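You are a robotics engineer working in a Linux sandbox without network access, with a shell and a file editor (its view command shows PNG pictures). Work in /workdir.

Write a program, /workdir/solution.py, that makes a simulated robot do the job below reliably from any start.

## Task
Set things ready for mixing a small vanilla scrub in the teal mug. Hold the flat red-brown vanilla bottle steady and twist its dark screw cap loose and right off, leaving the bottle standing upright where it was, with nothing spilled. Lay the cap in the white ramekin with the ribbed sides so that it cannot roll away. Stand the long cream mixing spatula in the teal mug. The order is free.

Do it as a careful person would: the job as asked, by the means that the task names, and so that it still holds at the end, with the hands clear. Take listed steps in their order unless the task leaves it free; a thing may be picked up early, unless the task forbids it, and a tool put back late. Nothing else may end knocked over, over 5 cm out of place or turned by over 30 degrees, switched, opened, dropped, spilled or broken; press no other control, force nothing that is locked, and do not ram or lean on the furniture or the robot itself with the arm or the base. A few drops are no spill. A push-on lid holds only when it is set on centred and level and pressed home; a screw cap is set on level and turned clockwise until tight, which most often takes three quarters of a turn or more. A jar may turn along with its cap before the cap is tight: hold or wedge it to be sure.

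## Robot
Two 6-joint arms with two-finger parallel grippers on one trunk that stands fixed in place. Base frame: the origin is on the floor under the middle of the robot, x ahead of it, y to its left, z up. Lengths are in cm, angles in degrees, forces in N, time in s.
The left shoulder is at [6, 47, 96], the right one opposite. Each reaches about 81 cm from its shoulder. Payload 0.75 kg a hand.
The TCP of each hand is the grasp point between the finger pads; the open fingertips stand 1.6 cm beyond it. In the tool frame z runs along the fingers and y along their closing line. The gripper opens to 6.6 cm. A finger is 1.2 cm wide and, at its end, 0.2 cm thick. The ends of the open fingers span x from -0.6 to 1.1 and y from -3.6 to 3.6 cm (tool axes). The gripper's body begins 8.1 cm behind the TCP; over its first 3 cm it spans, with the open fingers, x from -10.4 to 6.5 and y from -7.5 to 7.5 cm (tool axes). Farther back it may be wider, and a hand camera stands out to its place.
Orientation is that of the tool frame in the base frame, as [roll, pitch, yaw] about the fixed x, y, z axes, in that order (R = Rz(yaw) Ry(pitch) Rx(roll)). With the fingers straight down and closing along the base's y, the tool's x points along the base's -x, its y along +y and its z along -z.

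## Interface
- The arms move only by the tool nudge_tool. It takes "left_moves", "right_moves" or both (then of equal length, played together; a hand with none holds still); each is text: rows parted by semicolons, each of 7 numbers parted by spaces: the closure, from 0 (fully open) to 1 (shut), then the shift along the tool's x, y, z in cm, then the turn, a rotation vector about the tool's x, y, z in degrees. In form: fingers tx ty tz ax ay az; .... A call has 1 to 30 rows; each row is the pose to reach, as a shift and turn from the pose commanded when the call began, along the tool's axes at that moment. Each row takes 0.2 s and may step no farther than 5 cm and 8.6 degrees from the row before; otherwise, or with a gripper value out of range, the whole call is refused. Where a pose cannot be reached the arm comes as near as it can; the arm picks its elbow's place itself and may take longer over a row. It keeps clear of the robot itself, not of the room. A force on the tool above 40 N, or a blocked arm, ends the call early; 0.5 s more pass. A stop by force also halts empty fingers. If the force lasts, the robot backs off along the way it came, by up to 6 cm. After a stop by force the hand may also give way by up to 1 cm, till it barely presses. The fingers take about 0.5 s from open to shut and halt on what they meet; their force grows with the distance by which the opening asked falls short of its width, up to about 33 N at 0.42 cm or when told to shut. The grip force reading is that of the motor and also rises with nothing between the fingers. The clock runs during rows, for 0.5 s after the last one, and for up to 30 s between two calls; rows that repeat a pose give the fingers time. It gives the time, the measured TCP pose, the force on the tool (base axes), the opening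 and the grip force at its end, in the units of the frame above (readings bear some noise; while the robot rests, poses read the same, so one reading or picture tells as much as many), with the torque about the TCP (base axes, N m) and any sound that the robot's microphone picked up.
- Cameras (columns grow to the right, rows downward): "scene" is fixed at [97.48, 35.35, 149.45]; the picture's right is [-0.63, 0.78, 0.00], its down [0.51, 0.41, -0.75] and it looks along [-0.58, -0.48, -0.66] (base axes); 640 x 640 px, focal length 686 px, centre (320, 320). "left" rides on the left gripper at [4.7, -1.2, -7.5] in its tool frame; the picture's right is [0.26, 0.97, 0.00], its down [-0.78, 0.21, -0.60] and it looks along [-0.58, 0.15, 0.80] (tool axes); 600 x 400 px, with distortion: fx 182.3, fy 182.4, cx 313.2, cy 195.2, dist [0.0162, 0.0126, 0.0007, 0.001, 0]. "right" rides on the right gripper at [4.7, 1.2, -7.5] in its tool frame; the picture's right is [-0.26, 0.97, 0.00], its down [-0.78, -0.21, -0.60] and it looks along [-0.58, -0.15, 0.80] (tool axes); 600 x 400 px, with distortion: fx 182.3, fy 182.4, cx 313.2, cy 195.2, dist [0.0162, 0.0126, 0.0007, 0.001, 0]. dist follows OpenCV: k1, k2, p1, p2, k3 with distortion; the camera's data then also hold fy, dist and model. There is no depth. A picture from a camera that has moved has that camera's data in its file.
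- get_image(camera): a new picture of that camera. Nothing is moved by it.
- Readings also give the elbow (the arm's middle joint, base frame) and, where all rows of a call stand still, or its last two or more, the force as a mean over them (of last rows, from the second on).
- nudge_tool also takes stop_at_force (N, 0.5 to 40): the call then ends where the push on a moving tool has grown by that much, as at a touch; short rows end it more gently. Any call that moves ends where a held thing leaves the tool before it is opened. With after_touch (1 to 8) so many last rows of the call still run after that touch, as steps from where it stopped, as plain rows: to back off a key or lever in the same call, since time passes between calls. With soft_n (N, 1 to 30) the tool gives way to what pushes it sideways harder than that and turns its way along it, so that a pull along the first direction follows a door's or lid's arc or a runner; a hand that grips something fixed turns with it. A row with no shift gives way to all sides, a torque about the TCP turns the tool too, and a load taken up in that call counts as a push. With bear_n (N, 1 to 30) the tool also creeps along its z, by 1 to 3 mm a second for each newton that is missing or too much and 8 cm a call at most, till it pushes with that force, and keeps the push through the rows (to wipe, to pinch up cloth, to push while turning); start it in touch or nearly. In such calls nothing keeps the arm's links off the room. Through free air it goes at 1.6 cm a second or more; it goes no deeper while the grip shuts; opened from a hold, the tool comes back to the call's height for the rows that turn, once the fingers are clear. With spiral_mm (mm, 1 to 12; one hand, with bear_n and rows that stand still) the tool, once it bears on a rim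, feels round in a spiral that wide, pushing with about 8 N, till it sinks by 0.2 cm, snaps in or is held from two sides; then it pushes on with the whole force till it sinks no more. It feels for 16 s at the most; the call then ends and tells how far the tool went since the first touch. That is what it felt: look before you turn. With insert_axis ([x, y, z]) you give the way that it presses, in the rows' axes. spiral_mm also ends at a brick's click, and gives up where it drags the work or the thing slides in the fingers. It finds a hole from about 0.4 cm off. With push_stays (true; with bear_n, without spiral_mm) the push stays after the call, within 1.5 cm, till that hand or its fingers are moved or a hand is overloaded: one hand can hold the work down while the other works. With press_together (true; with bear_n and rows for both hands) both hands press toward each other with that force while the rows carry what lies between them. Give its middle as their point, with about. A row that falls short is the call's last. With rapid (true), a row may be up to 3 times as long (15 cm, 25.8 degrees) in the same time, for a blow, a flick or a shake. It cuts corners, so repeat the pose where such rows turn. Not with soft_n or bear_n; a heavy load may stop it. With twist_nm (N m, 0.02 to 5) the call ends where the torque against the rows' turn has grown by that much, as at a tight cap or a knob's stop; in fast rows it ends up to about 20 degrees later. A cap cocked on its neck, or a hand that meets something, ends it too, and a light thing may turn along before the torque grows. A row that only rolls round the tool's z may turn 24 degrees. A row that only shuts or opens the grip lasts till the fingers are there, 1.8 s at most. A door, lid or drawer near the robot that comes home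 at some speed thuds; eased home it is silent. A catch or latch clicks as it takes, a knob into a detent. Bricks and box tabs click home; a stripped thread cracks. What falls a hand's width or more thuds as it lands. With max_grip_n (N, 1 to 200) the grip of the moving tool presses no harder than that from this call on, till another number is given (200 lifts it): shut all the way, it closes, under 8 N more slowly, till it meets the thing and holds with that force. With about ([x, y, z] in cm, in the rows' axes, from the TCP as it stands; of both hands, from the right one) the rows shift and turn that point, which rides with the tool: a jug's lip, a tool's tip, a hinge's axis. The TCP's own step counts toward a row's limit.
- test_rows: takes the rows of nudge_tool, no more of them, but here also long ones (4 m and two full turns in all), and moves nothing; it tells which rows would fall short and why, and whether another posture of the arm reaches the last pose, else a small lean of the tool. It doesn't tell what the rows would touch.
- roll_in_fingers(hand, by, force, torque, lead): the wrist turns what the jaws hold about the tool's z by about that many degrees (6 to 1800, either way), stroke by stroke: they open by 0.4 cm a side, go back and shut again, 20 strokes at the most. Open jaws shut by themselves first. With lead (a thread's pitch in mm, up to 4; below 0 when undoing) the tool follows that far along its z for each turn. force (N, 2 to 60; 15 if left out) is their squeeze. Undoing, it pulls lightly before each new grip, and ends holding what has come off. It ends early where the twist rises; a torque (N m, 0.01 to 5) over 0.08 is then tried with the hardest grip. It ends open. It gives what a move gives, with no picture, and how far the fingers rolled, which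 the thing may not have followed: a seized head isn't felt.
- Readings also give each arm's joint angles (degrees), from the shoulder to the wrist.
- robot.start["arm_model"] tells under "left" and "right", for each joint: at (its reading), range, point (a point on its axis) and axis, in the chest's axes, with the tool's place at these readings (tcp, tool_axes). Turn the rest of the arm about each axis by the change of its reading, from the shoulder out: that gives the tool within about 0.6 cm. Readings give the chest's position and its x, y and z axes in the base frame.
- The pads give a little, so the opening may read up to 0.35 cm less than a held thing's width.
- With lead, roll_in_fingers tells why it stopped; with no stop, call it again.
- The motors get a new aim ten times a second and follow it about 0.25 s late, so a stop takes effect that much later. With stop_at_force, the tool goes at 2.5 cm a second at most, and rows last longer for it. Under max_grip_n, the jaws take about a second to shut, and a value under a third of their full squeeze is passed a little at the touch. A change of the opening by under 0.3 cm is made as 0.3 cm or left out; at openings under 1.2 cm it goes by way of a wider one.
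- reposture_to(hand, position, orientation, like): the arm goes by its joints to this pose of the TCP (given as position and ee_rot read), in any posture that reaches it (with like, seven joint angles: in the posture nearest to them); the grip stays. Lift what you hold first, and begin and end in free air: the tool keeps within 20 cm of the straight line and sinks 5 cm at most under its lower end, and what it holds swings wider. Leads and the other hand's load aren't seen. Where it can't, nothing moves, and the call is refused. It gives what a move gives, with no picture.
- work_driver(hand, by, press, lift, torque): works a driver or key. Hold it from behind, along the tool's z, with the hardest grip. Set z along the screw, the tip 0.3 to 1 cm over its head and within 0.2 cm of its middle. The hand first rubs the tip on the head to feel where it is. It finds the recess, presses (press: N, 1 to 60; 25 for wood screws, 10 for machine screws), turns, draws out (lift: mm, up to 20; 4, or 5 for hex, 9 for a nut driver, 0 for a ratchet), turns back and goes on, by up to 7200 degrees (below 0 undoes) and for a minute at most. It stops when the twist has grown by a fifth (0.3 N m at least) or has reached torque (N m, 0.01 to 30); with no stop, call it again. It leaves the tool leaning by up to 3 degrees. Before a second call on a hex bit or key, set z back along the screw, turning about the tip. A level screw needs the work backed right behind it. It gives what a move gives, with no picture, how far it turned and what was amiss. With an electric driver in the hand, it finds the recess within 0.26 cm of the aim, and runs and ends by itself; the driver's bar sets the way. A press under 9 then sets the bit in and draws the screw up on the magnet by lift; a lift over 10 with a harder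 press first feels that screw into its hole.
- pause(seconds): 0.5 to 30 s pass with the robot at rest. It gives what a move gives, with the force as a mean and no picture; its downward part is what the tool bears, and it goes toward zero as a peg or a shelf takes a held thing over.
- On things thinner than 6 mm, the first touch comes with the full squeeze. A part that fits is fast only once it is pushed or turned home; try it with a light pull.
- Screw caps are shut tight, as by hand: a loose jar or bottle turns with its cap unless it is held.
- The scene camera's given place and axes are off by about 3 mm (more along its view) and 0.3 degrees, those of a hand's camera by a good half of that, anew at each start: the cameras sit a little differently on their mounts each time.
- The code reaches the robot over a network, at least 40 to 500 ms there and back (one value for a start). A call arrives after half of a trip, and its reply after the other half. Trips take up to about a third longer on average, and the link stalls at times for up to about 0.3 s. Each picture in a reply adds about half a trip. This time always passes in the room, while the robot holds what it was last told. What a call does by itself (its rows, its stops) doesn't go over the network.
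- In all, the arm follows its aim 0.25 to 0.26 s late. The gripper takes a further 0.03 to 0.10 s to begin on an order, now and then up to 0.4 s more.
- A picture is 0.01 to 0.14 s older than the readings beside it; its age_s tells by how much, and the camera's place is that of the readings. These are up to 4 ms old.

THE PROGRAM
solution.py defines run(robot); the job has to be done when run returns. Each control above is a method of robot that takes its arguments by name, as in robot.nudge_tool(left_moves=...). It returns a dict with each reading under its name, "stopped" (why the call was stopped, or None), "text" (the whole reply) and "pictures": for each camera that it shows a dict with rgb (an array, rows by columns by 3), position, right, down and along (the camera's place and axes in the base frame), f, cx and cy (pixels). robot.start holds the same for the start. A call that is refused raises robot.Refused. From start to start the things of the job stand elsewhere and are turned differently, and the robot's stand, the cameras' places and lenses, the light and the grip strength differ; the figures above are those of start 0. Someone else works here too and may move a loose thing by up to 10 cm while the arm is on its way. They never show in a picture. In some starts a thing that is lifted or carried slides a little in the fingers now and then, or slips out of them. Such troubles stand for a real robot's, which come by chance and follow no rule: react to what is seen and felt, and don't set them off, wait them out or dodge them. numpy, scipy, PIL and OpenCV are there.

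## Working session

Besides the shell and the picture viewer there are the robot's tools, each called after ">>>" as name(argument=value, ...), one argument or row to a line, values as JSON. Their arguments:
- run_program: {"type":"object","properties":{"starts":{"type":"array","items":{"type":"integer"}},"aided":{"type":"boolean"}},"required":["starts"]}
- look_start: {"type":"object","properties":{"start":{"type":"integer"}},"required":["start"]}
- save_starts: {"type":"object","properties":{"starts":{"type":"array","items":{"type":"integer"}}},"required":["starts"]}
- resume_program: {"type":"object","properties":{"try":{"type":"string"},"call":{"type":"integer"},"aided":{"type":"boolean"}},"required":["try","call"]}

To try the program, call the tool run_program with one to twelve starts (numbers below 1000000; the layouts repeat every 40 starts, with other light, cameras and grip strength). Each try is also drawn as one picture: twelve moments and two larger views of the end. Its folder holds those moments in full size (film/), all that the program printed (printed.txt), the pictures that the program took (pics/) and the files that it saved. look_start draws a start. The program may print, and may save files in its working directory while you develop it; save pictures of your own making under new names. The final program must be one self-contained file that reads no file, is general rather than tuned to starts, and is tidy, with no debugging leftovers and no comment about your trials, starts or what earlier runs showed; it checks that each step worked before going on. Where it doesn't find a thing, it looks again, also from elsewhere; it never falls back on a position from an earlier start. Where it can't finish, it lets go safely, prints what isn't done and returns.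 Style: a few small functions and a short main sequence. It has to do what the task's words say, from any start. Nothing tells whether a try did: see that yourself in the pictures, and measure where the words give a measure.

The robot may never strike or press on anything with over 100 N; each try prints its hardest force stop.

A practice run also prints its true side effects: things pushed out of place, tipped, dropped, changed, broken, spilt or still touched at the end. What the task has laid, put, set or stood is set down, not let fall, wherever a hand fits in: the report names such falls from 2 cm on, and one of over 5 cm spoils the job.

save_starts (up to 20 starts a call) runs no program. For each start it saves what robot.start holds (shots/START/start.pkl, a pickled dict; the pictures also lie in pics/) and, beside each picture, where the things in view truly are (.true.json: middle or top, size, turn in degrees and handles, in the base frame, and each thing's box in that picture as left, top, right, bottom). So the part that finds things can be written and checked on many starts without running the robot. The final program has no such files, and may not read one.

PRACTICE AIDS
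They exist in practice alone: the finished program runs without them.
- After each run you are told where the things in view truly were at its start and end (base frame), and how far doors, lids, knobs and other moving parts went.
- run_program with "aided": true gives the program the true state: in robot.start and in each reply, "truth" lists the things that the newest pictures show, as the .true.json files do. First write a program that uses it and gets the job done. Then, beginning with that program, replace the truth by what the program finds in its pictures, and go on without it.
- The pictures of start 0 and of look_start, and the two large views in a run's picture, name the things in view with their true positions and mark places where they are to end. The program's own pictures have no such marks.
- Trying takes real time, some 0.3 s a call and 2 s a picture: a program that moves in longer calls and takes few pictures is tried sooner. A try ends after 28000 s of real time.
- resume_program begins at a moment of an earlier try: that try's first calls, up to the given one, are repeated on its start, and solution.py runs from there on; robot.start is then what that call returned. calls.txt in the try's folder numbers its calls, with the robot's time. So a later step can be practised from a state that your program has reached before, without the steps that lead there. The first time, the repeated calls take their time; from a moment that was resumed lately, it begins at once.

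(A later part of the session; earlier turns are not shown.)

```bash
cd /workdir; cat src/g_steps.py
```

```text
# ---------------------------------------------------------------- handling things

def come_up(bench, arm, grasp, path):
    bench.last_grasp = grasp
    arm.grip(grasp.opening)
    bench.travel(arm, path[0])


def touch_down(arm, pose):
    """Lower the fingertips to a pose and on, till the table holds them back."""
    with contextlib.suppress(Stopped):
        for depth in (.6, 1, 1.4):
            arm.glide(pose.moved(-depth * UP), .4)
            note('touch', depth, arm.tool().p[2] - pose.p[2], _P.log[-1][2][arm.side + '_contact_force'])
            if arm.tool().p[2] - pose.p[2] + depth > .3:
                return


def draw_along(arm, goal):
    """Slide the fingertips over the table to a pose; a stop by force takes the push off them."""
    for _ in range(2):
        with contextlib.suppress(Stopped):
            arm.glide(goal.moved((arm.tool().p - goal.p) * UP), .4)
            return touch_down(arm, arm.tool().moved(.25 * UP))
    raise Trouble(f"the {arm.side} hand sticks on the table")


def take(bench, arm, thing, grasp):
    """Shut the fingers on a thing, having looked on the way that it is still there."""
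    come_up(bench, arm, grasp, reach(bench, arm, thing, grasp)[1])
    bench.check()
    flat = grasp.pose.p[2] < 2.5
    for back, within in ((APPROACH / 2, .4), (.5 * flat, .15)):
        bench.look(arm, thing)
        arm.settle((thing.pose @ grasp.pose).back(back), within=within)
    bench.look(arm, thing)
    if flat:
        touch_down(arm, thing.pose @ grasp.pose)
        if grasp.then:
            draw_along(arm, thing.pose @ grasp.then)
    else:
        arm.settle(thing.pose @ grasp.pose)
    note('at', (thing.pose @ grasp.pose).offset_to(arm.tool()))
    arm.grip(0)
    note('took', thing.shape, arm.opening, (thing.pose @ grasp.pose).offset_to(arm.tool()), tr())
    if abs(arm.opening - grasp.width) > .75:
        raise Trouble(f"the {arm.side} hand missed the {thing.shape}")
    arm.load, arm.grasp = thing, replace(grasp.square or grasp, width=arm.opening)


def still_held(arm):
    if arm.opening < .6:
        raise Trouble(f"the {arm.load.shape} slipped out of the {arm.side} hand")


def lift(arm, height, pace=1.5):
    """Raise a hand by up to some height, as far as its arm reaches without being stretched."""
    for rise in np.arange(height, .9, -1):
        path = arm.line_to(arm.tool().moved(rise * UP), pace)
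        if path and (rise <= 3 or path[-1][2] > min(arm.q[2], 40)):
            return arm.follow(path)


def set_down(arm, goal):
    """Lower what a hand holds till the table bears it; the fingers stay shut."""
    at = goal @ arm.grasp.pose
    for height in (1.2, .4, -.3):
        before = arm.tool().p[2] - at.p[2]
        arm.glide(at.moved(height * UP), .4)
        if arm.tool().p[2] - at.p[2] > max(height + .6, before - .3):
            break
    note('set', goal.offset_to(arm.load.pose), arm.opening, tr())
    arm.relax()
    still_held(arm)
    arm.load.pose = on_table(*arm.load.pose.p[:2], bearing(arm.load.pose.R[:, 0]))
    arm.load, arm.grasp = None, replace(arm.grasp, pose=arm.load.pose.inverse() @ arm.tool())


def let_go(bench, arm, opening):
    """Open a hand and draw it away by the clearest of some straight ways."""
    arm.load = None
    arm.relax()
    arm.grip(opening)
    ways = []
    for back, rise in ((APPROACH, .3), (4, 4), (0, APPROACH), (4, .3), (0, 3)):
        if path := arm.line_to(arm.tool().back(back).moved(rise * UP), 1):
            crowded = 7 * np.exp(-bench.rooms(arm, path, leeway=ON_TABLE)).mean()
            ways.append((crowded + rise / 10 + abs(APPROACH - np.hypot(back, rise)), back, rise))
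    if not ways:
        raise Trouble(f"the {arm.side} hand cannot draw back")
    _, back, rise = min(ways)
    note('let_go', np.array(ways).round(1).tolist())
    arm.glide(arm.tool().back(back).moved(rise * UP))


def swung(bench, arm):
    """Check on a held thing, and tell if it now hangs otherwise in the fingers than was thought."""
    still_held(arm)
    if arm.load.shape != "spatula":
        return False
    pose = hanging([bench.picture(camera) for camera in ("scene", *SIDE)], arm.load, arm.tool())
    if pose:
        arm.load.pose = pose
        arm.grasp = replace(arm.grasp, pose=pose.inverse() @ arm.tool(), square=arm.grasp.square or arm.grasp)
    return bool(pose)


def lay_aside(bench, arm, site=None):
    """Lay a flat thing on a site, or on any free one, with its drooping end first."""
    thing, level = arm.load, arm.grasp.square or arm.grasp
    places = [(0, site)] if site else sites(bench, thing, range(-180, 180, 30), 4)

    def appraise(place):
        cost, path = reach(bench, arm, thing, level, place)
        hangs, lies = (bulk_balls(thing.shape, place @ level.pose @ g.pose.inverse())[:, :3] for g in (arm.grasp, level))
        above = (place @ level.pose).moved((lies - hangs)[hangs[:, 2].argmin()] + 3 * UP)
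        found = arm.postures(above, path[-1]) if cost < np.inf else []
        return (cost, (place, found[0])) if found else (np.inf, None)

    plan = cheapest(places, appraise)[1]
    if not plan:
        raise Trouble(f"no place to lay the {thing.shape} down")
    bench.travel(arm, plan[1])
    arm.grasp = level
    set_down(arm, plan[0])
    let_go(bench, arm, level.opening)
    bench.rest()


def watch(bench, arm, vessel):
    """Make sure that a vessel is still in its place: by the hands' cameras, if the scene camera cannot tell."""
    target = None if vessel in bench.check() else vessel
    if target and arm.partner.closure < 1:
        bench.look(arm.partner, target)
    bench.look(arm, target)


def stow(bench, arm, at, over):
    """Carry a held thing over its vessel and, if it still hangs as planned, lower it in and leave it."""
    name = arm.load.shape
    vessel = bench.things[VESSELS[name]]
    within = at.moved(-vessel.pose.p)
    bench.tried.add(name)
    bench.travel(arm, over)
    if swung(bench, arm):
        return
    for height, pace in ((SHAPES[vessel.shape].bulk[3], 1.5), (2, 1)):
        watch(bench, arm, vessel)
        arm.settle(within.moved(vessel.pose.p + height * UP), pace, within=.25)
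    watch(bench, arm, vessel)
    arm.glide(within.moved(vessel.pose.p), .4)
    note('stow', within.moved(vessel.pose.p).offset_to(arm.tool()), tr())
    still_held(arm)
    let_go(bench, arm, arm.grasp.width + (1.6 if name == "spatula" else .6))
    arm.grip(WIDEST)
    del bench.things[name]
    bench.stowed.add(name)
    views = [bench.look(arm), bench.picture("scene")]
    bench.travel(arm, REST)
    if not bench.in_vessel(views, name):
        bench.stowed.remove(name)
        raise Trouble(f"the {name} is not seen in the {vessel.shape}")


def put_in(bench, name):
    """Bring a thing into its vessel, by way of the table and the other hand if need be."""
    for _ in range(7):
        if name in bench.stowed:
            return
        thing = bench.things[name]
        arm = bench.carrying(thing)
        if not arm:
            plan = plan_stowing(bench, thing)
            if not plan:
                move_bottle(bench, *plan_making_way(bench, thing))
                continue
            arm, grasp = plan
            take(bench, arm, thing, grasp)
            lift(arm, 12)
        swung(bench, arm)
        cost, plan = stowing(bench, arm, thing, arm.grasp.pose)
        extra, detour = relay(bench, thing, [(0, arm, arm.grasp, None)]) if cost > AWKWARD else (np.inf, None)
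        note('put_in %.1f %.1f' % (cost, extra), detour and detour[-1].p)
        if plan and cost <= extra:
            stow(bench, arm, *plan)
        else:
            lay_aside(bench, arm, detour and detour[-1])
    raise Trouble(f"no way to bring the {name} to the {VESSELS[name]}")


# ---------------------------------------------------------------- the bottle

def carry_low(bench, arm, goal):
    """Move the upright bottle to another place, close over the table."""
    height = low_carry(bench, arm, arm.load, arm.grasp, arm.q, goal)[1]
    if not height:
        raise Trouble("no clear way to carry the bottle")
    arm.settle(arm.tool().moved(height * UP), .5, within=.4)
    still_held(arm)
    arm.glide((goal @ arm.grasp.pose).moved(height * UP), .8)
    still_held(arm)
    set_down(arm, goal)


def move_bottle(bench, arm, grasp, site, keep_hold=False):
    """Take the bottle and stand it on a site, which may be its own."""
    bottle = bench.things["bottle"]
    stays = site is bottle.pose
    take(bench, arm, bottle, grasp)
    bench.home = bench.home or bottle.pose
    if not stays:
        carry_low(bench, arm, site)
    arm.load = None
    if not keep_hold:
        let_go(bench, arm, grasp.opening)
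        bench.rest()


def hold_bottle(bench, bottle):
    """Take hold of the bottle where it stands or, if the hands cannot both work there, close by."""
    for _ in range(3):
        holder, grasp, site, ready = plan_uncapping(bench, bottle)
        move_bottle(bench, holder, grasp, site, ready)
        if ready:
            return holder
    raise Trouble("no way to hold the bottle and turn its cap")


def press_down(holder, bottle):
    """Keep the held bottle on the table, so that it cannot tilt in the fingers."""
    holder.glide((bottle.pose @ holder.grasp.pose).moved(-.6 * UP), .3)


def gives_way(arm):
    """Pull lightly at the cap, and tell if it parts from the bottle in the other hand."""
    start, before = arm.tool(), arm.tool().p[2] - arm.partner.tool().p[2]
    with contextlib.suppress(Stopped):
        arm.glide(start.moved(1.4 * UP), .35)
    parted = arm.tool().p[2] - arm.partner.tool().p[2] - before
    note('pull %.2f' % parted, arm.tool().p - start.p, arm.opening, tr())
    if parted < .55:
        arm.glide(start, .4)
    return parted >= .55


def twist_off(bench, arm, bottle, grasp):
    """Turn the cap stroke by stroke till it comes away in the fingers."""
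    holder = arm.partner
    for _ in range(24):
        drift = (holder.tool().p - bottle.pose.place(holder.grasp.pose.p)) * [1, 1, 0]
        start = Pose(bottle.pose.p + drift + (grasp.pose.p[2] + min(bench.unscrewed / 1200, .3)) * UP, grasp.pose.R)
        arm.settle(start, 2.5, within=.2)
        arm.grip(0)
        note('stroke', bench.unscrewed, arm.opening, start.offset_to(arm.tool())[:3], tr())
        if bench.unscrewed > LEAST_TURN and 1.4 < arm.opening < BARE_NECK:
            bench.cap_is_off()
        if not BARE_NECK <= arm.opening < 2.55:
            raise Trouble(f"the {arm.side} hand missed the cap")
        arm.glide(arm.tool().moved(0, STROKE * UP), 2.5)
        bench.unscrewed += STROKE
        note('turned', start.offset_to(arm.tool())[:3], (bottle.pose @ holder.grasp.pose).offset_to(holder.tool())[:3], tr())
        if bench.unscrewed > LEAST_TURN and gives_way(arm):
            return
        arm.grip(3.8)
        if bench.unscrewed > LEAST_TURN:
            press_down(holder, bottle)
    raise Trouble("the cap does not come off")


def uncap(bench):
    bottle = bench.things["bottle"]
    if bottle.shape != "capped":
        return
    holder = hold_bottle(bench, bottle)
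    press_down(holder, bottle)
    twists = picks(bench, bottle, TWISTS, on_table(*bottle.pose.p[:2]), [holder.partner])
    plan = twister(twists, holder, holder.balls())[1]
    if not plan:
        raise Trouble("no way to turn the cap")
    arm, grasp, path = plan
    come_up(bench, arm, grasp, path)
    for back in (APPROACH / 2, 1.5):
        bench.look(arm)
        arm.settle((on_table(*bottle.pose.p[:2]) @ grasp.pose).back(back), within=.3)
    bench.look(arm)
    twist_off(bench, arm, bottle, grasp)
    cap = Thing("cap", Pose(arm.tool().p - (grasp.pose.p[2] - CAP_SEAT) * UP, np.eye(3)))
    held = replace(grasp, pose=cap.pose.inverse() @ arm.tool(), then=None)
    lift(arm, 2.5, .5)
    if arm.opening < BARE_NECK:
        raise Trouble(f"the cap slipped out of the {arm.side} hand")
    arm.load, arm.grasp, bench.things["cap"] = cap, held, cap
    bench.cap_is_off()
    if not stowing(bench, arm, cap, held.pose)[0] < AWKWARD:
        bench.travel(arm, REST)
        put_back(bench)


def put_back(bench):
    """Leave the bottle standing where it was found."""
    bottle = bench.things["bottle"]
    away = bench.home and np.linalg.norm(bottle.pose.offset_to(bench.home) / [1, 1, 1, 10, 10, 10]) > 1.5
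    for arm in bench.free_arms():
        if arm.closure == 1:
            if away and low_carry(bench, arm, bottle, arm.grasp, arm.q, bench.home)[1]:
                arm.load, away = bottle, False
                carry_low(bench, arm, bench.home)
            let_go(bench, arm, arm.grasp.opening)
    bench.rest()
    if away:
        plan = carrier(bench, bottle, bottle_picks(bench, bottle) + picks(bench, bottle, HOLDS), bench.home)[1]
        if not plan:
            raise Trouble("no way to put the bottle back")
        move_bottle(bench, *plan, bench.home)


# ---------------------------------------------------------------- the job

ATTEMPTS = 6


def back_off(bench):
    """After a trouble: free the hands of all but a safely held cap or spatula, and raise them."""
    bench.setbacks[bench.last_grasp] += 1
    for arm in sorted(bench.arms.values(), key=lambda arm: -arm.tool().p[2]):
        with contextlib.suppress(Trouble, bench.robot.Refused):
            if arm.load:
                arm.grip(0)
            if arm.load and arm.opening < .6:
                bench.forget(arm.load)
                arm.load = None
            if arm.load and arm.load.shape in VESSELS:
                lift(arm, np.clip(TABLE + 27 - arm.tool().p[2], 0, 12))
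            elif arm.tool().p[2] < TABLE + 20:
                if arm.load:
                    set_down(arm, on_table(*arm.load.pose.p[:2], bearing(arm.load.pose.R[:, 0])))
                let_go(bench, arm, max(arm.opening + 1.5, 3.6))
            if not arm.load:
                arm.grip(WIDEST)


def give_up(bench):
    """Lay down what the hands still hold, put the bottle back, and say what is not done."""
    for arm in bench.arms.values():
        with contextlib.suppress(Trouble, bench.robot.Refused):
            if arm.load:
                lay_aside(bench, arm)
    with contextlib.suppress(Trouble, bench.robot.Refused):
        if "bottle" in bench.things:
            put_back(bench)
    undone = [f"the {name} is not in the {vessel}" for name, vessel in VESSELS.items() if name not in bench.stowed]
    print("Not done:", "; ".join(undone) or "the bottle may not be back in its place")


def run(robot):
    bench = Bench(robot)
    for attempt in range(ATTEMPTS):
        try:
            bench.survey(spread=1 + attempt % 3 / 2)
            if "cap" not in bench.stowed:
                uncap(bench)
                put_in(bench, "cap")
                put_back(bench)
            put_in(bench, "spatula")
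            put_back(bench)
            bench.check()
            return print("Done.")
        except (Trouble, robot.Refused) as trouble:
            print(f"Trouble: {trouble}")
            note('TROUBLE', trouble)
            back_off(bench)
    give_up(bench)
```

```bash
cd /workdir; cat src/f_plan.py
```

```text
# ---------------------------------------------------------------- choosing grasps and places

APPROACH, STROKE, LEAST_TURN = 7.0, 50.0, 270.0
ON_TABLE = {TABLE_TOP: 9}
AWKWARD = 45


@dataclass(frozen=True, eq=False)
class Grasp:
    """The tool's pose in a thing's frame, the thing's width there, how far the hand opens, and a cost.

    The hand may then go on to a second pose: to turn the cap, or to draw round a thing that it
    meets askew. Such a thing ends in a square grasp as the fingers shut.
    """
    pose: Pose
    width: float
    opening: float
    cost: float
    then: Pose = None
    square: "Grasp" = None


def grasp_at(point, heading, tilt, roll, *rest):
    return Grasp(Pose(np.array(point, float), aim(heading, tilt, roll)), *rest)


def body_grasp(heading, tilt, roll, height, short):
    """The bottle by its flat faces or, less firmly, by its narrow sides."""
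    faces = heading % 180 == 0
    point = rz(heading) @ [-short * (1.3 if faces else .5), 0, height]
    return grasp_at(point, heading, tilt, roll, *((2.5, 5.5, 0) if faces else (4.6, WIDEST, 12)))


def neck_grasp(heading, tilt, roll, *rest):
    return grasp_at((0, 0, 10.3 - tilt / 120), heading, tilt, roll, 2.2, 4.5, *rest)


def flat_grasp(x, heading, tilt, roll, *rest):
    """A low thing, with the fingertips on the table."""
    tips = np.array([(edge, 0, 1.6) for edge in (-.6, .7)]) @ aim(0, tilt, roll).T
    return grasp_at([x, 0, 0] + rz(heading) @ [-tips[:, 0].mean(), 0, -tips[:, 2].min()], heading, tilt, roll, *rest)


def twist_grasp(heading, tilt, roll):
    grasp = neck_grasp(heading, tilt, roll, tilt / 8)
    return replace(grasp, then=grasp.pose.moved(0, STROKE * UP))


def spatula_grasp(x, heading, tilt, roll):
    return flat_grasp(x, heading, tilt, roll, 1.2, 3.6, tilt / 15 + 2 * abs(x + 4))


def skew_grasp(x, heading, tilt, roll, skew, draw):
    """The spatula met askew. It is drawn round its blade by some angle or, with none, turns in the fingers."""
    square, pivot = spatula_grasp(x, heading, tilt, roll), np.array([8 if draw else x, 0, 0])
    turn = rz(np.sign(skew) * draw or skew)
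    return Grasp(flat_grasp(x, heading + skew, tilt, roll, 0, 0, 0).pose, 1.2, 3.6 + abs(skew) / 40,
                 square.cost + abs(skew) + draw / 3, Pose(pivot - turn @ pivot, turn) @ square.pose, square)


def bearings(step, *tilts):
    """Headings, tilts and rolls of a hand that points down or slants, with its closing line level."""
    return [(heading, tilt, roll) for heading in range(0, 360, step) for tilt in tilts for roll in (0, 180)
            if tilt or not roll]


HOLDS = [body_grasp(*way, height, 1) for tilt, height in ((52, 3.6), (60, 4), (68, 4.6), (75, 5.5), (80, 6.1))
         for way in bearings(90, tilt)]
TWISTS = [twist_grasp(*way) for way in bearings(20, 0, 20, 35, 48)]
CARRIES = [body_grasp(*way, 5.5, 0) for way in bearings(90, 0, 25, 50)]
NECK_CARRIES = [neck_grasp(*way, 25) for way in bearings(30, 0, 25, 45, 65)]
GRASPS = {
    "cap": [flat_grasp(0, *way, 2.1, 4.5, way[1] / 5) for way in bearings(30, 0, 20, 40)],
    "spatula": [spatula_grasp(x, *way) for x in (2, -1, -2.5, -4, -5.5, -7) for way in bearings(180, 0, 20, 30, 40, 55)]}
SKEWS = [skew_grasp(x, *way, skew, draw) for x in (-1, -4, -5.5) for way in bearings(180, 20, 30, 40, 55)
         for skew in (-50, -35, -18, 18, 35, 50) for draw in (0, 15, 25, 36)]
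SPATULA_RIM = np.array([(x, side * (.85 + x / 50), 0) for x in np.linspace(-8.6, 8.6, 18) for side in (-1, 1)])


def strain(path):
    """The cost of coming near a stretched elbow, a straight wrist or the end of the shoulder's range."""
    elbow, wrist, lean = path[:, 2].min(), abs(path[:, 4]).min(), path[:, 1].max()
    return np.clip([50 - elbow, 40 - elbow, 28 - wrist, lean - 62], 0, None) ** 2 @ [.05, .3, .1, .4]


def crowding(gap):
    return 60 * np.exp(-1.3 * gap) if gap > .2 else np.inf


def stretch(bench, arm, poses, starts=None, **situation):
    """The cost of a run of the tool through poses, and its postures; inf if it cannot be done."""
    paths = [arm.trace(poses, q) for q in (arm.postures(poses[0]) if starts is None else starts)]
    paths = [np.array(path) for path in paths if path and in_range(path, 3) and min(abs(q[4]) for q in path) > 12]
    if not paths:
        return np.inf, None
    path = min(paths, key=lambda path: strain(path) + .02 * abs(path[:, [3, 5]]).max(0).sum())
    return strain(path) + crowding(bench.rooms(arm, path, **situation).min()), path


def reach(bench, arm, thing, grasp, pose=None):
    """The cost of coming up to a thing, or of leaving it, and the postures on the way."""
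    pose = pose or thing.pose
    at = pose @ grasp.pose
    if np.linalg.norm(at.back(HAND).p - shoulder(arm.side)) > UPPER_ARM + FOREARM:
        return np.inf, None
    poses = [at.back(share * APPROACH) for share in (1, .5, 0)]
    if grasp.then:
        poses += at.toward(pose @ grasp.then, (.5, 1)) + [(pose @ grasp.then).moved(4 * UP)]
    cost, path = stretch(bench, arm, poses, opening=grasp.opening, leeway=ON_TABLE, gone=thing)
    if grasp.square and cost < np.inf:
        swept = pose.toward(pose @ grasp.then @ grasp.square.pose.inverse(), np.linspace(.2, 1, 5))
        cost += crowding(gaps(bench.round_about(thing), [step.place(SPATULA_RIM) for step in swept]).min())
    return cost + grasp.cost + 12 * bench.setbacks[grasp], path


def ranked(options):
    return sorted((option for option in options if option[0] < np.inf), key=lambda option: option[0])


def cheapest(options, appraise, usual=0):
    """The least total cost and its plan, of options (cost, ...) that appraise turns into (extra cost, plan).

    Options that could only win with less than the usual extra cost are passed over.
    """
    best = np.inf, None
    for cost, *option in ranked(options):
        if cost + usual >= best[0]:
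            break
        extra, plan = appraise(*option)
        if cost + extra < best[0]:
            best = cost + extra, plan
    return best


def picks(bench, thing, grasps, pose=None, arms=None):
    """All ways to take a thing as (cost, arm, grasp, postures), the best first."""
    ways = [(arm, grasp, *reach(bench, arm, thing, grasp, pose))
            for arm in arms or bench.free_arms() for grasp in grasps]
    return ranked((cost, arm, grasp, path) for arm, grasp, cost, path in ways)


def sites(bench, thing, turns, spacing):
    """Free places on the table for a thing as (cost of the way there, pose)."""
    cells = GRID[::spacing, ::spacing][bench.depth[::spacing, ::spacing] > 3]
    others, found = bench.round_about(thing), []
    for turn in turns:
        axes = rz(bearing(thing.pose.R[:, 0]) + turn)
        points = cells[:, None] + bulk_balls(thing.shape, Pose(np.zeros(3), axes))[:, :3]
        depth = ndimage.map_coordinates(bench.depth, np.moveaxis(points - GRID[0, 0], -1, 0)[:2], order=1)
        free = (depth.min(1) > 3) & (gaps(others, points, True).min(1) > 3)
        found += [(np.linalg.norm((cell - thing.pose.p)[:2]) + abs(turn) / 12, Pose(cell, axes)) for cell in cells[free]]
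    return found


def low_carry(bench, arm, thing, grasp, q, goal):
    """The cost of carrying a thing straight to a goal and leaving it, and the least height that does for it."""
    leaving = reach(bench, arm, thing, grasp, goal)[0] - grasp.cost
    offset = thing.pose.offset_to(goal)
    shares = np.linspace(0, 1, int(max(np.linalg.norm(offset[:3]) / 3, np.linalg.norm(offset[3:]) / 15)) + 2)
    for lift in (1.5, 6.5, 12) if leaving < np.inf else ():
        poses = [pose.moved(lift * UP) @ grasp.pose for pose in thing.pose.toward(goal, shares)]
        cost = stretch(bench, arm, poses + [goal @ grasp.pose], [q], opening=grasp.width, gone=thing,
                       leeway=ON_TABLE, load=(thing.shape, grasp.pose.inverse()))[0]
        if cost < np.inf:
            return (cost + leaving) / 2 + 5 * (lift - 1.5), lift
    return np.inf, None


def bottle_picks(bench, bottle):
    """The best ways to take the bottle for carrying; a loosened cap is no hold."""
    loosened = bench.unscrewed and bottle.shape == "capped"
    return picks(bench, bottle, CARRIES + ([] if loosened else NECK_CARRIES))


def carrier(bench, thing, options, goal):
    """Of some ways to take a thing, the best for carrying it to a goal."""
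    return cheapest(options, lambda arm, grasp, path: (
        low_carry(bench, arm, thing, grasp, path[-1], goal)[0], (arm, grasp)))


def twister(twists, holder, holder_balls, margin=0):
    """Of some ways to turn the cap, the best for the other hand beside the holding one."""
    def appraise(arm, grasp, path):
        swept = arm.balls(np.r_[path, (path[1:] + path[:-1]) / 2], grasp.opening)
        return crowding(apart(swept, holder_balls) - margin), (arm, grasp, path)
    return cheapest([twist for twist in twists if twist[1] is not holder], appraise)


def plan_uncapping(bench, bottle):
    """Who takes the bottle how, where to, and if that hand can go on to hold it for the twist."""
    holds, carries = picks(bench, bottle, HOLDS), bottle_picks(bench, bottle)[:8]

    @functools.cache
    def twists_at(x, y):
        return picks(bench, bottle, TWISTS, on_table(x, y))

    def appraise(site):
        def team(holder, grasp, path):
            cost = twister(twists_at(*site.p[:2]), holder, holder.balls(path[-1], grasp.width), .3)[0]
            if site is bottle.pose or cost == np.inf:
                return cost, (holder, grasp, site, True)
            same = [(cost / 2, *way) for cost, *way in holds if way[0] is holder and way[1] is grasp]
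            extra, way = carrier(bench, bottle, same, site)
            if extra > 40:
                extra, way = min((extra, way), carrier(bench, bottle, [(40 + c / 2, *w) for c, *w in carries], site),
                                 key=lambda option: option[0])
            return cost + extra, way and (*way, site, way[1] is grasp)
        return cheapest(picks(bench, bottle, HOLDS, site), team)

    elsewhere = [(35 + 3 * cost, site) for cost, site in sites(bench, bottle, range(-60, 91, 30), 3)]
    cost, plan = cheapest([(0, bottle.pose), *elsewhere], appraise, 30)
    note('plan_uncapping %.1f' % cost, plan and (plan[0].side, plan[1].width, np.degrees(np.arccos(-plan[1].pose.R[2, 2])).round(), bottle.pose.offset_to(plan[2])[[0, 1, 5]].round(), plan[3]))
    if not plan:
        raise Trouble("no way to hold the bottle and turn its cap")
    return plan


def plan_making_way(bench, thing):
    """Who takes the bottle how and where to, so that a hand gets at a thing."""
    bottle, trial = bench.things["bottle"], copy.copy(bench)
    carries = bottle_picks(bench, bottle)[:8]

    def ease(**changes):
        trial.things = {**bench.things, **changes}
        return min([cost for cost, *_ in stowing_picks(trial, thing)], default=np.inf)

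    def appraise(site):
        cost, way = carrier(bench, bottle, carries, site)
        return (cost + ease(bottle=Thing(bottle.shape, site)), (*way, site)) if way else (np.inf, None)

    least = ease(bottle=None)
    places = sites(bench, bottle, [0], 3) if least < np.inf else []
    plan = cheapest([(3 * cost, site) for cost, site in places], appraise, least)[1]
    note('plan_making_way', least, plan and bottle.pose.offset_to(plan[2]))
    if not plan:
        raise Trouble(f"no way to bring the {thing.shape} to its place")
    return plan


def in_mug(mug, grasp):
    """Tool poses, with their costs, in which the spatula's blade is on the mug's floor."""
    for heading, lean in itertools.product(range(0, 360, 20), (-24, -10, 10, 24)):
        axes = rz(heading) @ ry(90 - lean)
        tip = mug.pose.p + rz(heading) @ [lean / 17, 0, 1.1]
        yield 6 - abs(lean) / 4, Pose(tip - axes @ [8.7, 0, .2], axes) @ grasp


def in_ramekin(ramekin, grasp):
    """Tool poses, with their costs, in which the cap is just over the ramekin's floor."""
    cap = grasp.inverse()
    for way, (beyond, height) in itertools.product(bearings(30, 0, 20, 35, 48), ((0, 2.3), (1.2, 2.3), (1.2, 3.1))):
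        axes, middle = aim(*way), ramekin.pose.p + rz(way[0]) @ [beyond, 0, height]
        slant = np.degrees(np.arccos(min(abs((axes @ cap.R)[2, 2]), 1)))
        yield slant / 5 + 2 * beyond + 10 * (height - 2.3), Pose(middle - axes @ cap.place([0, 0, .75]), axes)


def stowing(bench, arm, thing, grasp):
    """The cost of lowering a held thing into its vessel and leaving it; the tool's goal and the posture over it."""
    vessel, goals = bench.things[VESSELS[thing.shape]], in_mug if thing.shape == "spatula" else in_ramekin
    rise = SHAPES[vessel.shape].bulk[3] + 1

    def appraise(at):
        poses = [at.moved(share * rise * UP) for share in (1, .5, 0)]
        poses += [at.back(APPROACH / 2), at.back(APPROACH)] if thing.shape == "spatula" else []
        cost, path = stretch(bench, arm, poses, opening=2.8, leeway={**ON_TABLE, vessel: .6}, gone=thing)
        return cost, cost < np.inf and (at, path[0])
    return cheapest(goals(vessel, grasp), appraise)


def relay(bench, thing, options):
    """Of some ways to hold a thing, one for laying it where a hand can take it on to its vessel, and that place.

    The thing may be rolled a little to one side as it is let go.
    """
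    onward = []
    for arm in bench.arms.values():
        costs = {grasp: stowing(bench, arm, thing, grasp.pose)[0] for grasp in GRASPS[thing.shape] if grasp.cost < 9}
        after_regrasp = min(costs.values()) + 2 * AWKWARD
        onward += [(min(costs.get(grasp, np.inf), after_regrasp), arm, grasp) for grasp in GRASPS[thing.shape]]

    def appraise(site):
        second = cheapest(onward, lambda arm, grasp: (reach(bench, arm, thing, grasp, site)[0], None))[0]
        ways = [(cost + abs(roll) / 2, arm, grasp, site @ Pose(abs(roll) / 80 * UP, spin([roll, 0., 0.])))
                for cost, arm, grasp, _ in options for roll in (0, -22, 22) if second < np.inf]
        first, plan = cheapest(ways, lambda arm, grasp, pose: (
            reach(bench, arm, thing, grasp.square or grasp, pose)[0], (arm, grasp, pose)))
        return first + second, plan
    return cheapest([(2 * cost, site) for cost, site in sites(bench, thing, range(-180, 180, 30), 4)], appraise)


def stowing_picks(bench, thing):
    """The ways to take the cap or the spatula; askew only where no square way is easy."""
    found = picks(bench, thing, GRASPS[thing.shape])
    if thing.shape == "spatula" and not (found and found[0][0] < 25):
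        return ranked(found + picks(bench, thing, SKEWS))
    return found


def plan_stowing(bench, thing):
    """Who takes a thing how, to carry it to its vessel or to where a hand can take it on."""
    here = stowing_picks(bench, thing)
    cost, plan = cheapest(here, lambda arm, grasp, _: (
        stowing(bench, arm, thing, (grasp.square or grasp).pose)[0], (arm, grasp, None)))
    if here and cost > here[0][0] + AWKWARD:
        extra, other = relay(bench, thing, here[:10])
        cost, plan = (extra, other) if extra < cost else (cost, plan)
    note('plan_stowing %.1f' % cost, thing.shape, plan and (plan[0].side, plan[1].pose.p[0].round(), np.degrees(np.arccos(-plan[1].pose.R[2, 2])).round(), plan[1].square and (bearing(plan[1].pose.R[:, 1]).round() % 180 - 90, np.linalg.norm(plan[1].then.p - plan[1].pose.p).round()), plan[2] and thing.pose.offset_to(plan[2])[[0, 1, 5]].round()))
    return plan and plan[:2]
```

```bash
cd /workdir; cat src/b_vision.py
```

```text
# ---------------------------------------------------------------- shapes and pictures

def drum(radius, *heights, long=0.0, wide=0.0):
    """Corner points of a cylinder, or of a box with rounded upright edges."""
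    a = np.radians(np.arange(7.5, 360, 15))
    rim = np.c_[radius * np.cos(a) + long * np.sign(np.cos(a)), radius * np.sin(a) + wide * np.sign(np.sin(a))]
    return np.concatenate([np.c_[rim, np.full(len(a), z)] for z in heights])


def plate(outline, thickness):
    """Corner points of a flat part, from (x, half width) pairs."""
    return np.array([(x, s * w, z) for x, w in outline for s in (-1, 1) for z in (0, thickness)])


CAP_SEAT, BARE_NECK = 9.0, 1.9


@dataclass(frozen=True)
class Shape:
    """A bulk to keep clear of, and convex parts with mouths that a colour cue sets off in pictures.

    The bulk is a rounded box: half length and half width of its core, radius, height, and if it is hollow.
    Where the shape truly is, edges back about the usual share of its outline.
    """
    bulk: tuple
    cue: str = ""
    parts: tuple = ()
    mouths: tuple = ()
    usual: float = .9


BODY = np.r_[drum(.8, .05, 6.8, long=1.5, wide=.4), drum(.95, 7.9)]
SPATULA = (plate([(-8.68, .5), (-8.45, .71), (2.9, .43)], .35),
           plate([(2.9, .5), (4.6, 1.03), (8.3, 1.03), (8.73, .7)], .2))
SHAPES = {
    "capped": Shape((1.2, 0, 1.25, 10.5, False), "dark", (BODY, drum(.95, 7.9, 9), drum(1.17, 9.05, 10.42))),
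    "bottle": Shape((1.2, 0, 1.25, 10.2, False), "dark", (BODY, drum(.95, 7.9, 10.2))),
    "cap": Shape((0, 0, 1.2, 1.5, False), "dark", (drum(1.17, .05, 1.42),)),
    "mug": Shape((0, 0, 3.9, 9.5, True), "teal", (np.r_[drum(3.83, .55, 9.6), drum(3.45, .05)],),
                 (drum(3.75, 9.5),), .55),
    "handle": Shape((1.4, 0, .7, 8.7, False), "teal", (plate([(-1.8, .5), (1.9, .5)], 8.6),)),
    "ramekin": Shape((0, 0, 4.45, 4.6, True), "light", (), (drum(4.07, 4.5),)),
    "spatula": Shape((7.8, 0, 1, .5, False), "cream", SPATULA),
    "any lean": Shape((0, 0, 7.3, 6, False)),
    "end": Shape((), "cream", (plate([(-8.68, .5), (-8.45, .71), (-4, .6)], .35),)),
    "jar": Shape((0, 0, 3.7, 5.9, False), "either", (drum(3.1, .1, 4.5),), (drum(3.65, 5.8),)),
    "vial": Shape((0, 0, 1.6, 8.3, False), "dark", (drum(1.5, .1, 5.2), drum(1.05, 6.5, 8.25))),
    "table": Shape((200, 200, 0, 40, False)),
    "stand": Shape((30, 60, 0, 7.3, False)),
}
FINGER = np.array([(x, y, z) for x, z, *sides in [
    (-.6, 1.7, 0, .3), (.7, 1.7, 0, .3), (2.8, -4.2, .3, 2.3), (2.4, -5.2, .3, 4), (2.5, -8, .4, 4.2),
    (-2.7, -8, .5, 4.2), (-2.7, -4, .4, 2.3)] for y in sides])


def colour_cues(rgb, white):
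    """Pictures in which a step of 1 is a clear edge of the thing that the cue stands for."""
    r, g, b = np.moveaxis(cv2.GaussianBlur(rgb, (0, 0), .7) / white, 2, 0)
    light = (r + g + b) / 3
    return {"dark": -np.minimum(g, .9) / .12,
            "teal": np.maximum(g - r, .01) / .04,
            "light": np.log(np.maximum(light, .3)) / .05,
            "either": np.log(np.maximum(g, .1)) / .02,
            "cream": np.clip((g - b - 1.5 * np.maximum(r - g, 0)) / light.clip(.6), 0, .2) / .025}


class View:
    """A picture, the pose of its camera and the pixels that the robot hides."""

    def __init__(self, name, picture):
        self.name = name
        axes = np.array([picture[k] for k in ("right", "down", "along")]).T
        self.camera = Pose(np.array(picture["position"], float), Rotation.from_matrix(axes).as_matrix())
        self.focal = np.array([picture["f"], picture.get("fy", picture["f"])])
        self.centre = np.array([picture["cx"], picture["cy"]]) - .5
        self.lens = picture.get("dist", np.zeros(5))
        self.rgb = np.asarray(picture["rgb"], np.float32)
        self.hidden = np.zeros(self.rgb.shape[:2], np.uint8)
        self.white = self.table_colour()
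        self.cues = colour_cues(self.rgb, self.white)
        self.edge_cache = {}

    def project(self, points, camera=None):
        camera = camera or self.camera
        local = (points - camera.p) @ camera.R
        x, y = np.moveaxis(np.clip(local[..., :2] / np.maximum(local[..., 2:], .05), -2.2, 2.2), -1, 0)
        k1, k2, p1, p2, _ = self.lens
        rr = x * x + y * y
        gain = 1 + k1 * rr + k2 * rr * rr
        bent = [x * gain + 2 * p1 * x * y + p2 * (rr + 2 * x * x), y * gain + p1 * (rr + 2 * y * y) + 2 * p2 * x * y]
        return np.stack(bent, -1) * self.focal + self.centre

    def pick(self, image, pixels, outside=0):
        """Values of an image at the nearest pixels."""
        u, v = np.moveaxis(np.rint(pixels).astype(int), -1, 0)
        height, width = image.shape[:2]
        inside = (u >= 0) & (u < width) & (v >= 0) & (v < height)
        return np.where(inside, image[v.clip(0, height - 1), u.clip(0, width - 1)], outside)

    def table_colour(self):
        x, y = np.mgrid[25:80:1., -45:45:1.]
        pixels = self.project(np.stack([x, y, np.full_like(x, TABLE)], -1).reshape(-1, 3))
        colours = np.stack([self.pick(self.rgb[..., k], pixels, -1) for k in range(3)], -1)
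        colours = colours[colours[:, 0] >= 0]
        if len(colours) < 50:
            colours = self.rgb[::8, ::8].reshape(-1, 3)
        return np.median(colours[colours.sum(1) >= np.percentile(colours.sum(1), 70)], 0).clip(40)

    def in_front(self, points):
        local = (points - self.camera.p) @ self.camera.R
        return 2.2 * local[:, 2] > np.hypot(local[:, 0], local[:, 1])

    def shadow(self, *bodies):
        """The pixels that convex bodies cover. They are given by their corners and may reach behind the camera."""
        mask = np.zeros_like(self.hidden)
        for corners in bodies:
            front = self.in_front(corners)
            if not front.all():
                steps, inner = np.linspace(0, 1, 12)[:, None, None, None], corners[front, None]
                corners = (inner + steps * (corners[~front] - inner)).reshape(-1, 3)
                corners = corners[self.in_front(corners)]
            if len(corners):
                cv2.fillConvexPoly(mask, cv2.convexHull(np.rint(self.project(corners)).astype(np.int32)), 1)
        return mask

    def hide_balls(self, balls):
        depth = (balls[:, :3] - self.camera.p) @ self.camera.R[:, 2]
        for centre, size, z in zip(self.project(balls[:, :3]), balls[:, 3] + .6, depth):
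            if z > size:
                cv2.circle(self.hidden, tuple(map(int, centre)), int(self.focal[0] * size / z), 1, -1)

    def without(self, things):
        """The same view with some things hidden."""
        view, shapes = copy.copy(self), [SHAPES[thing.shape] for thing in things]
        corners = [np.concatenate([*shape.parts, *shape.mouths]) for shape in shapes]
        bodies = [thing.pose.place(np.r_[points, points * [1, 1, 0]]) for thing, points in zip(things, corners)]
        view.hidden, view.edge_cache = cv2.dilate(self.shadow(*bodies), np.ones((9, 9))) | self.hidden, {}
        return view

    def hide_fingers(self, tool, opening):
        self.hidden |= self.shadow(*(tool.place((FINGER + [0, opening / 2, 0]) * [1, s, 1]) for s in (-1, 1)))

    def edges(self, cue, reach):
        """For eight outward directions: how clear an edge of a cue lies within reach of each pixel."""
        if (cue, reach) not in self.edge_cache:
            gx, gy = (cv2.Sobel(self.cues[cue], cv2.CV_32F, *d, scale=1 / 8) for d in ((1, 0), (0, 1)))
            disc = cv2.getStructuringElement(cv2.MORPH_ELLIPSE, (2 * reach + 1,) * 2)
            maps = []
            for a in np.radians(np.arange(0, 360, 45)):
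                along, across = -gx * np.cos(a) - gy * np.sin(a), gx * np.sin(a) - gy * np.cos(a)
                along = abs(along) if cue == "either" else along
                clear = np.clip(along - .7 * abs(across), 0, 1) * (self.hidden == 0)
                maps.append(cv2.blur(cv2.dilate(clear.astype(np.float32), disc), (reach, reach)))
            self.edge_cache[cue, reach] = maps
        return self.edge_cache[cue, reach]


@dataclass(eq=False)
class Thing:
    shape: str
    pose: Pose


def outline(view, thing, count=70):
    """Points along a thing's outline in a view (in the thing's frame) and their outward normals."""
    shape, loops = SHAPES[thing.shape], []
    for corners in (*shape.parts, *shape.mouths):
        pixels = view.project(thing.pose.place(corners)).astype(np.float32)
        ring = cv2.convexHull(pixels, returnPoints=False)[:, 0]
        loops.append((corners[np.r_[ring, ring[0]]], pixels[np.r_[ring, ring[0]]]))
    spacing = np.clip(sum(cv2.arcLength(pixels, False) for _, pixels in loops) / count, .1, 12)
    points, normals = [], []
    for n, (corners, pixels) in enumerate(loops):
        steps = np.diff(pixels, axis=0)
        run = np.r_[0, np.cumsum(np.linalg.norm(steps, axis=1) + 1e-6)]
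        at = np.arange(spacing / 2, run[-1], spacing)
        side = np.searchsorted(run, at) - 1
        spots = np.stack([np.interp(at, run, corners[:, k]) for k in range(3)], 1)
        outward = steps[side][:, ::-1] * [1, -1] / np.diff(run)[side, None]
        if n < len(shape.parts):
            free = [all(cv2.pointPolygonTest(other, tuple(beyond), False) < 0 for _, other in loops)
                    for beyond in view.project(thing.pose.place(spots)) + 1.5 * outward]
            spots, outward = spots[free], outward[free]
        points.append(spots)
        normals.append(outward if n < len(shape.parts) else -outward)
    return np.concatenate(points), np.concatenate(normals)


def edge_score(view, thing, pixels, normals, reach):
    """How well edges back an outline, for each of many placings of it in the picture."""
    maps = view.edges(SHAPES[thing.shape].cue, reach)
    bins = np.rint(bearing(normals.T) / 45).astype(int) % 8
    return sum(view.pick(maps[b], pixels[..., bins == b, :]).sum(-1) for b in range(8)) / max(len(bins), 1)


def edge_offsets(view, thing, pixels, normals, reach):
    """Distance along each normal to the best edge, and how clear that edge is (0 to 1)."""
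    steps = np.arange(-reach - 2, reach + 3)
    line = (pixels[:, None] + steps[:, None] * normals[:, None]).astype(np.float32)
    values = cv2.remap(view.cues[SHAPES[thing.shape].cue], line, None, cv2.INTER_LINEAR, None, cv2.BORDER_REPLICATE)
    fall = (values[:, :-2] - values[:, 2:]) / 2
    peak = (fall[:, 1:-1] >= fall[:, :-2]) & (fall[:, 1:-1] >= fall[:, 2:])
    merit = peak * fall[:, 1:-1].clip(0, 1.5) * np.exp(-.5 * (steps[2:-2] / reach) ** 2)
    best, rows = merit.argmax(1), np.arange(len(pixels))
    before, top, after = (fall[rows, best + k] for k in range(3))
    offset = best - reach + np.clip(.5 * (after - before) / (2 * top - before - after + 1e-6), -.5, .5)
    return offset, np.clip(1.5 * top - .25, 0, 1) * (merit.max(1) > 0)


def outline_in_sight(view, thing):
    """The points, normals and pixels of the part of an outline that the robot does not hide."""
    points, normals = outline(view, thing)
    pixels = view.project(thing.pose.place(points))
    seen = (view.pick(view.hidden, pixels + 3 * normals, 1) + view.pick(view.hidden, pixels - 2 * normals, 1)) == 0
    return points[seen], normals[seen], pixels[seen]


def backing(view, thing):
    """The share of a thing's outline that is in sight, and how well edges back that (about 1 if it is there)."""
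    points, normals, pixels = outline_in_sight(view, thing)
    if len(points) < 5:
        return 0.0, 0.0
    offset, clear = edge_offsets(view, thing, pixels, normals, 3)
    backed = np.mean(clear * np.exp(-.5 * (offset / 1.3) ** 2))
    return len(points) / len(outline(view, thing)[0]), backed / SHAPES[thing.shape].usual


def missing(view, thing):
    """Tell if enough of a thing's outline is in sight, and yet most of that has no edge near it."""
    points, normals, pixels = outline_in_sight(view, thing)
    reach = int(np.clip(.3 * view.focal[0] / np.linalg.norm(thing.pose.p - view.camera.p), 3, 7))
    note('missing?', view.name, thing.shape, len(points), '%.2f' % edge_score(view, thing, pixels, normals, reach))
    return len(points) > 12 and edge_score(view, thing, pixels, normals, reach) < .53 * SHAPES[thing.shape].usual


def align(view, things, slacks, tool=None, sway=np.zeros((6, 0)), guess=(), reaches=(8, 6, 4, 3, 2, 2)):
    """Shift things, and the tool that bears the camera, till outlines and edges agree.

    A slack is how far a thing may be off (x, y, z, and the turns about them); the columns of sway
    are the ways in which the tool may be off. Gives how much of each way it is, and the doubt left.
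    """
    start = [tool or view.camera] + [thing.pose for thing in things]
    mount, ways = start[0].inverse() @ view.camera, sway.shape[1]
    spread = block_diag(sway, *map(np.diag, slacks))
    state = np.r_[guess, np.zeros(spread.shape[1] - len(guess))]
    for reach in (*reaches, None):
        poses = [pose.moved(x[:3], x[3:]) for pose, x in zip(start, (spread @ state).reshape(-1, 6))]
        view.camera = poses[0] @ mount
        for thing, pose in zip(things, poses[1:]):
            thing.pose = pose
        if reach is None:
            return state[:ways], np.linalg.inv(firmness)[:ways, :ways]
        firmness, pull = np.eye(len(state)), -state
        for n, thing in enumerate(things, 1):
            points, normals, pixels = outline_in_sight(view, thing)
            if not len(points):
                continue
            offset, clear = edge_offsets(view, thing, pixels, normals, reach)
            rates = np.zeros((len(points), len(spread)))
            for k, step in enumerate(np.eye(6) * .01):
                moved = view.project(thing.pose.moved(step[:3], step[3:]).place(points))
                rates[:, 6 * n + k] = ((moved - pixels) * normals).sum(1) * 100
                if ways:
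                    moved = view.project(thing.pose.place(points), poses[0].moved(step[:3], step[3:]) @ mount)
                    rates[:, k] = ((moved - pixels) * normals).sum(1) * 100
            rates = rates @ spread
            weight = clear / (1 + (2.5 * offset / reach) ** 2) / 1.5 ** 2
            firmness += rates.T @ (weight[:, None] * rates)
            pull = pull + rates.T @ (weight * offset)
        state = state + np.linalg.solve(firmness, pull)


def register(view, things, tool, sway):
    """A first guess for align: of many ways in which the tool may be off, the one that edges back best."""
    guesses = np.random.default_rng(0).normal(size=(4000, sway.shape[1])) * np.linspace(0, 2, 4000)[:, None] ** .3
    offsets = guesses @ sway.T
    turns, scores = Rotation.from_rotvec(offsets[:, 3:], degrees=True).as_matrix(), -.012 * (guesses ** 2).sum(1)
    for thing in things:
        points, normals = outline(view, thing, 30)
        as_seen = (thing.pose.place(points) - tool.p - offsets[:, None, :3]) @ turns + tool.p
        scores += edge_score(view, thing, view.project(as_seen), normals, 5)
    return guesses[scores.argmax()]


WORK_AREA = list(itertools.product(range(28, 80, 15), range(-45, 46, 15)))
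STANDING = np.array([2, 2, 0, 0, 0, 20])
YAWS = {"capped": range(0, 180, 30), "bottle": range(0, 180, 30), "spatula": range(0, 360, 6)}


def search(view, shape, tries=6):
    """The likeliest poses of a shape that stands on the table."""
    block = np.mgrid[-7:8:1., -7:8:1., 0:1].reshape(3, -1).T
    guesses = []
    for (x, y), yaw in itertools.product(WORK_AREA, YAWS.get(shape, [0])):
        thing = Thing(shape, on_table(x, y, yaw))
        reach = int(np.clip(.6 * view.focal[0] / np.linalg.norm(thing.pose.p - view.camera.p), 3, 8)) // 2 * 2 + 1
        points, normals = outline(view, thing, 40)
        scores = edge_score(view, thing, view.project(thing.pose.place(points) + block[:, None]), normals, reach)
        guesses.append((scores.max(), Thing(shape, thing.pose.moved(block[scores.argmax()]))))
    found = []
    for _, thing in sorted(guesses, key=lambda guess: -guess[0]):
        alike = sum(np.linalg.norm(thing.pose.p - other.pose.p) < 3 for other in found)
        if len(found) < tries and alike < (3 if shape in YAWS else 1):
            align(view, [thing], [STANDING])
            found.append(thing)
    return found


def support(views, thing):
    """How well all views together back a thing: about 1 if it is there and in sight."""
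    seen, backed = np.array([backing(view, thing) for view in views]).T
    return seen @ backed / max(seen.sum(), .6)


def locate(views, shape, others):
    """The thing of a shape that the views back best, clear of some others; None if they back none well."""
    views = [view.without(others) for view in views]
    found = [thing for view in views for thing in search(view, shape)
             if not others or gaps(others, bulk_balls(shape, thing.pose)[:, :3], True).min() > 0]
    thing = max(found, key=lambda thing: support(views, thing), default=None)
    return thing if thing and support(views, thing) > .6 else None
```

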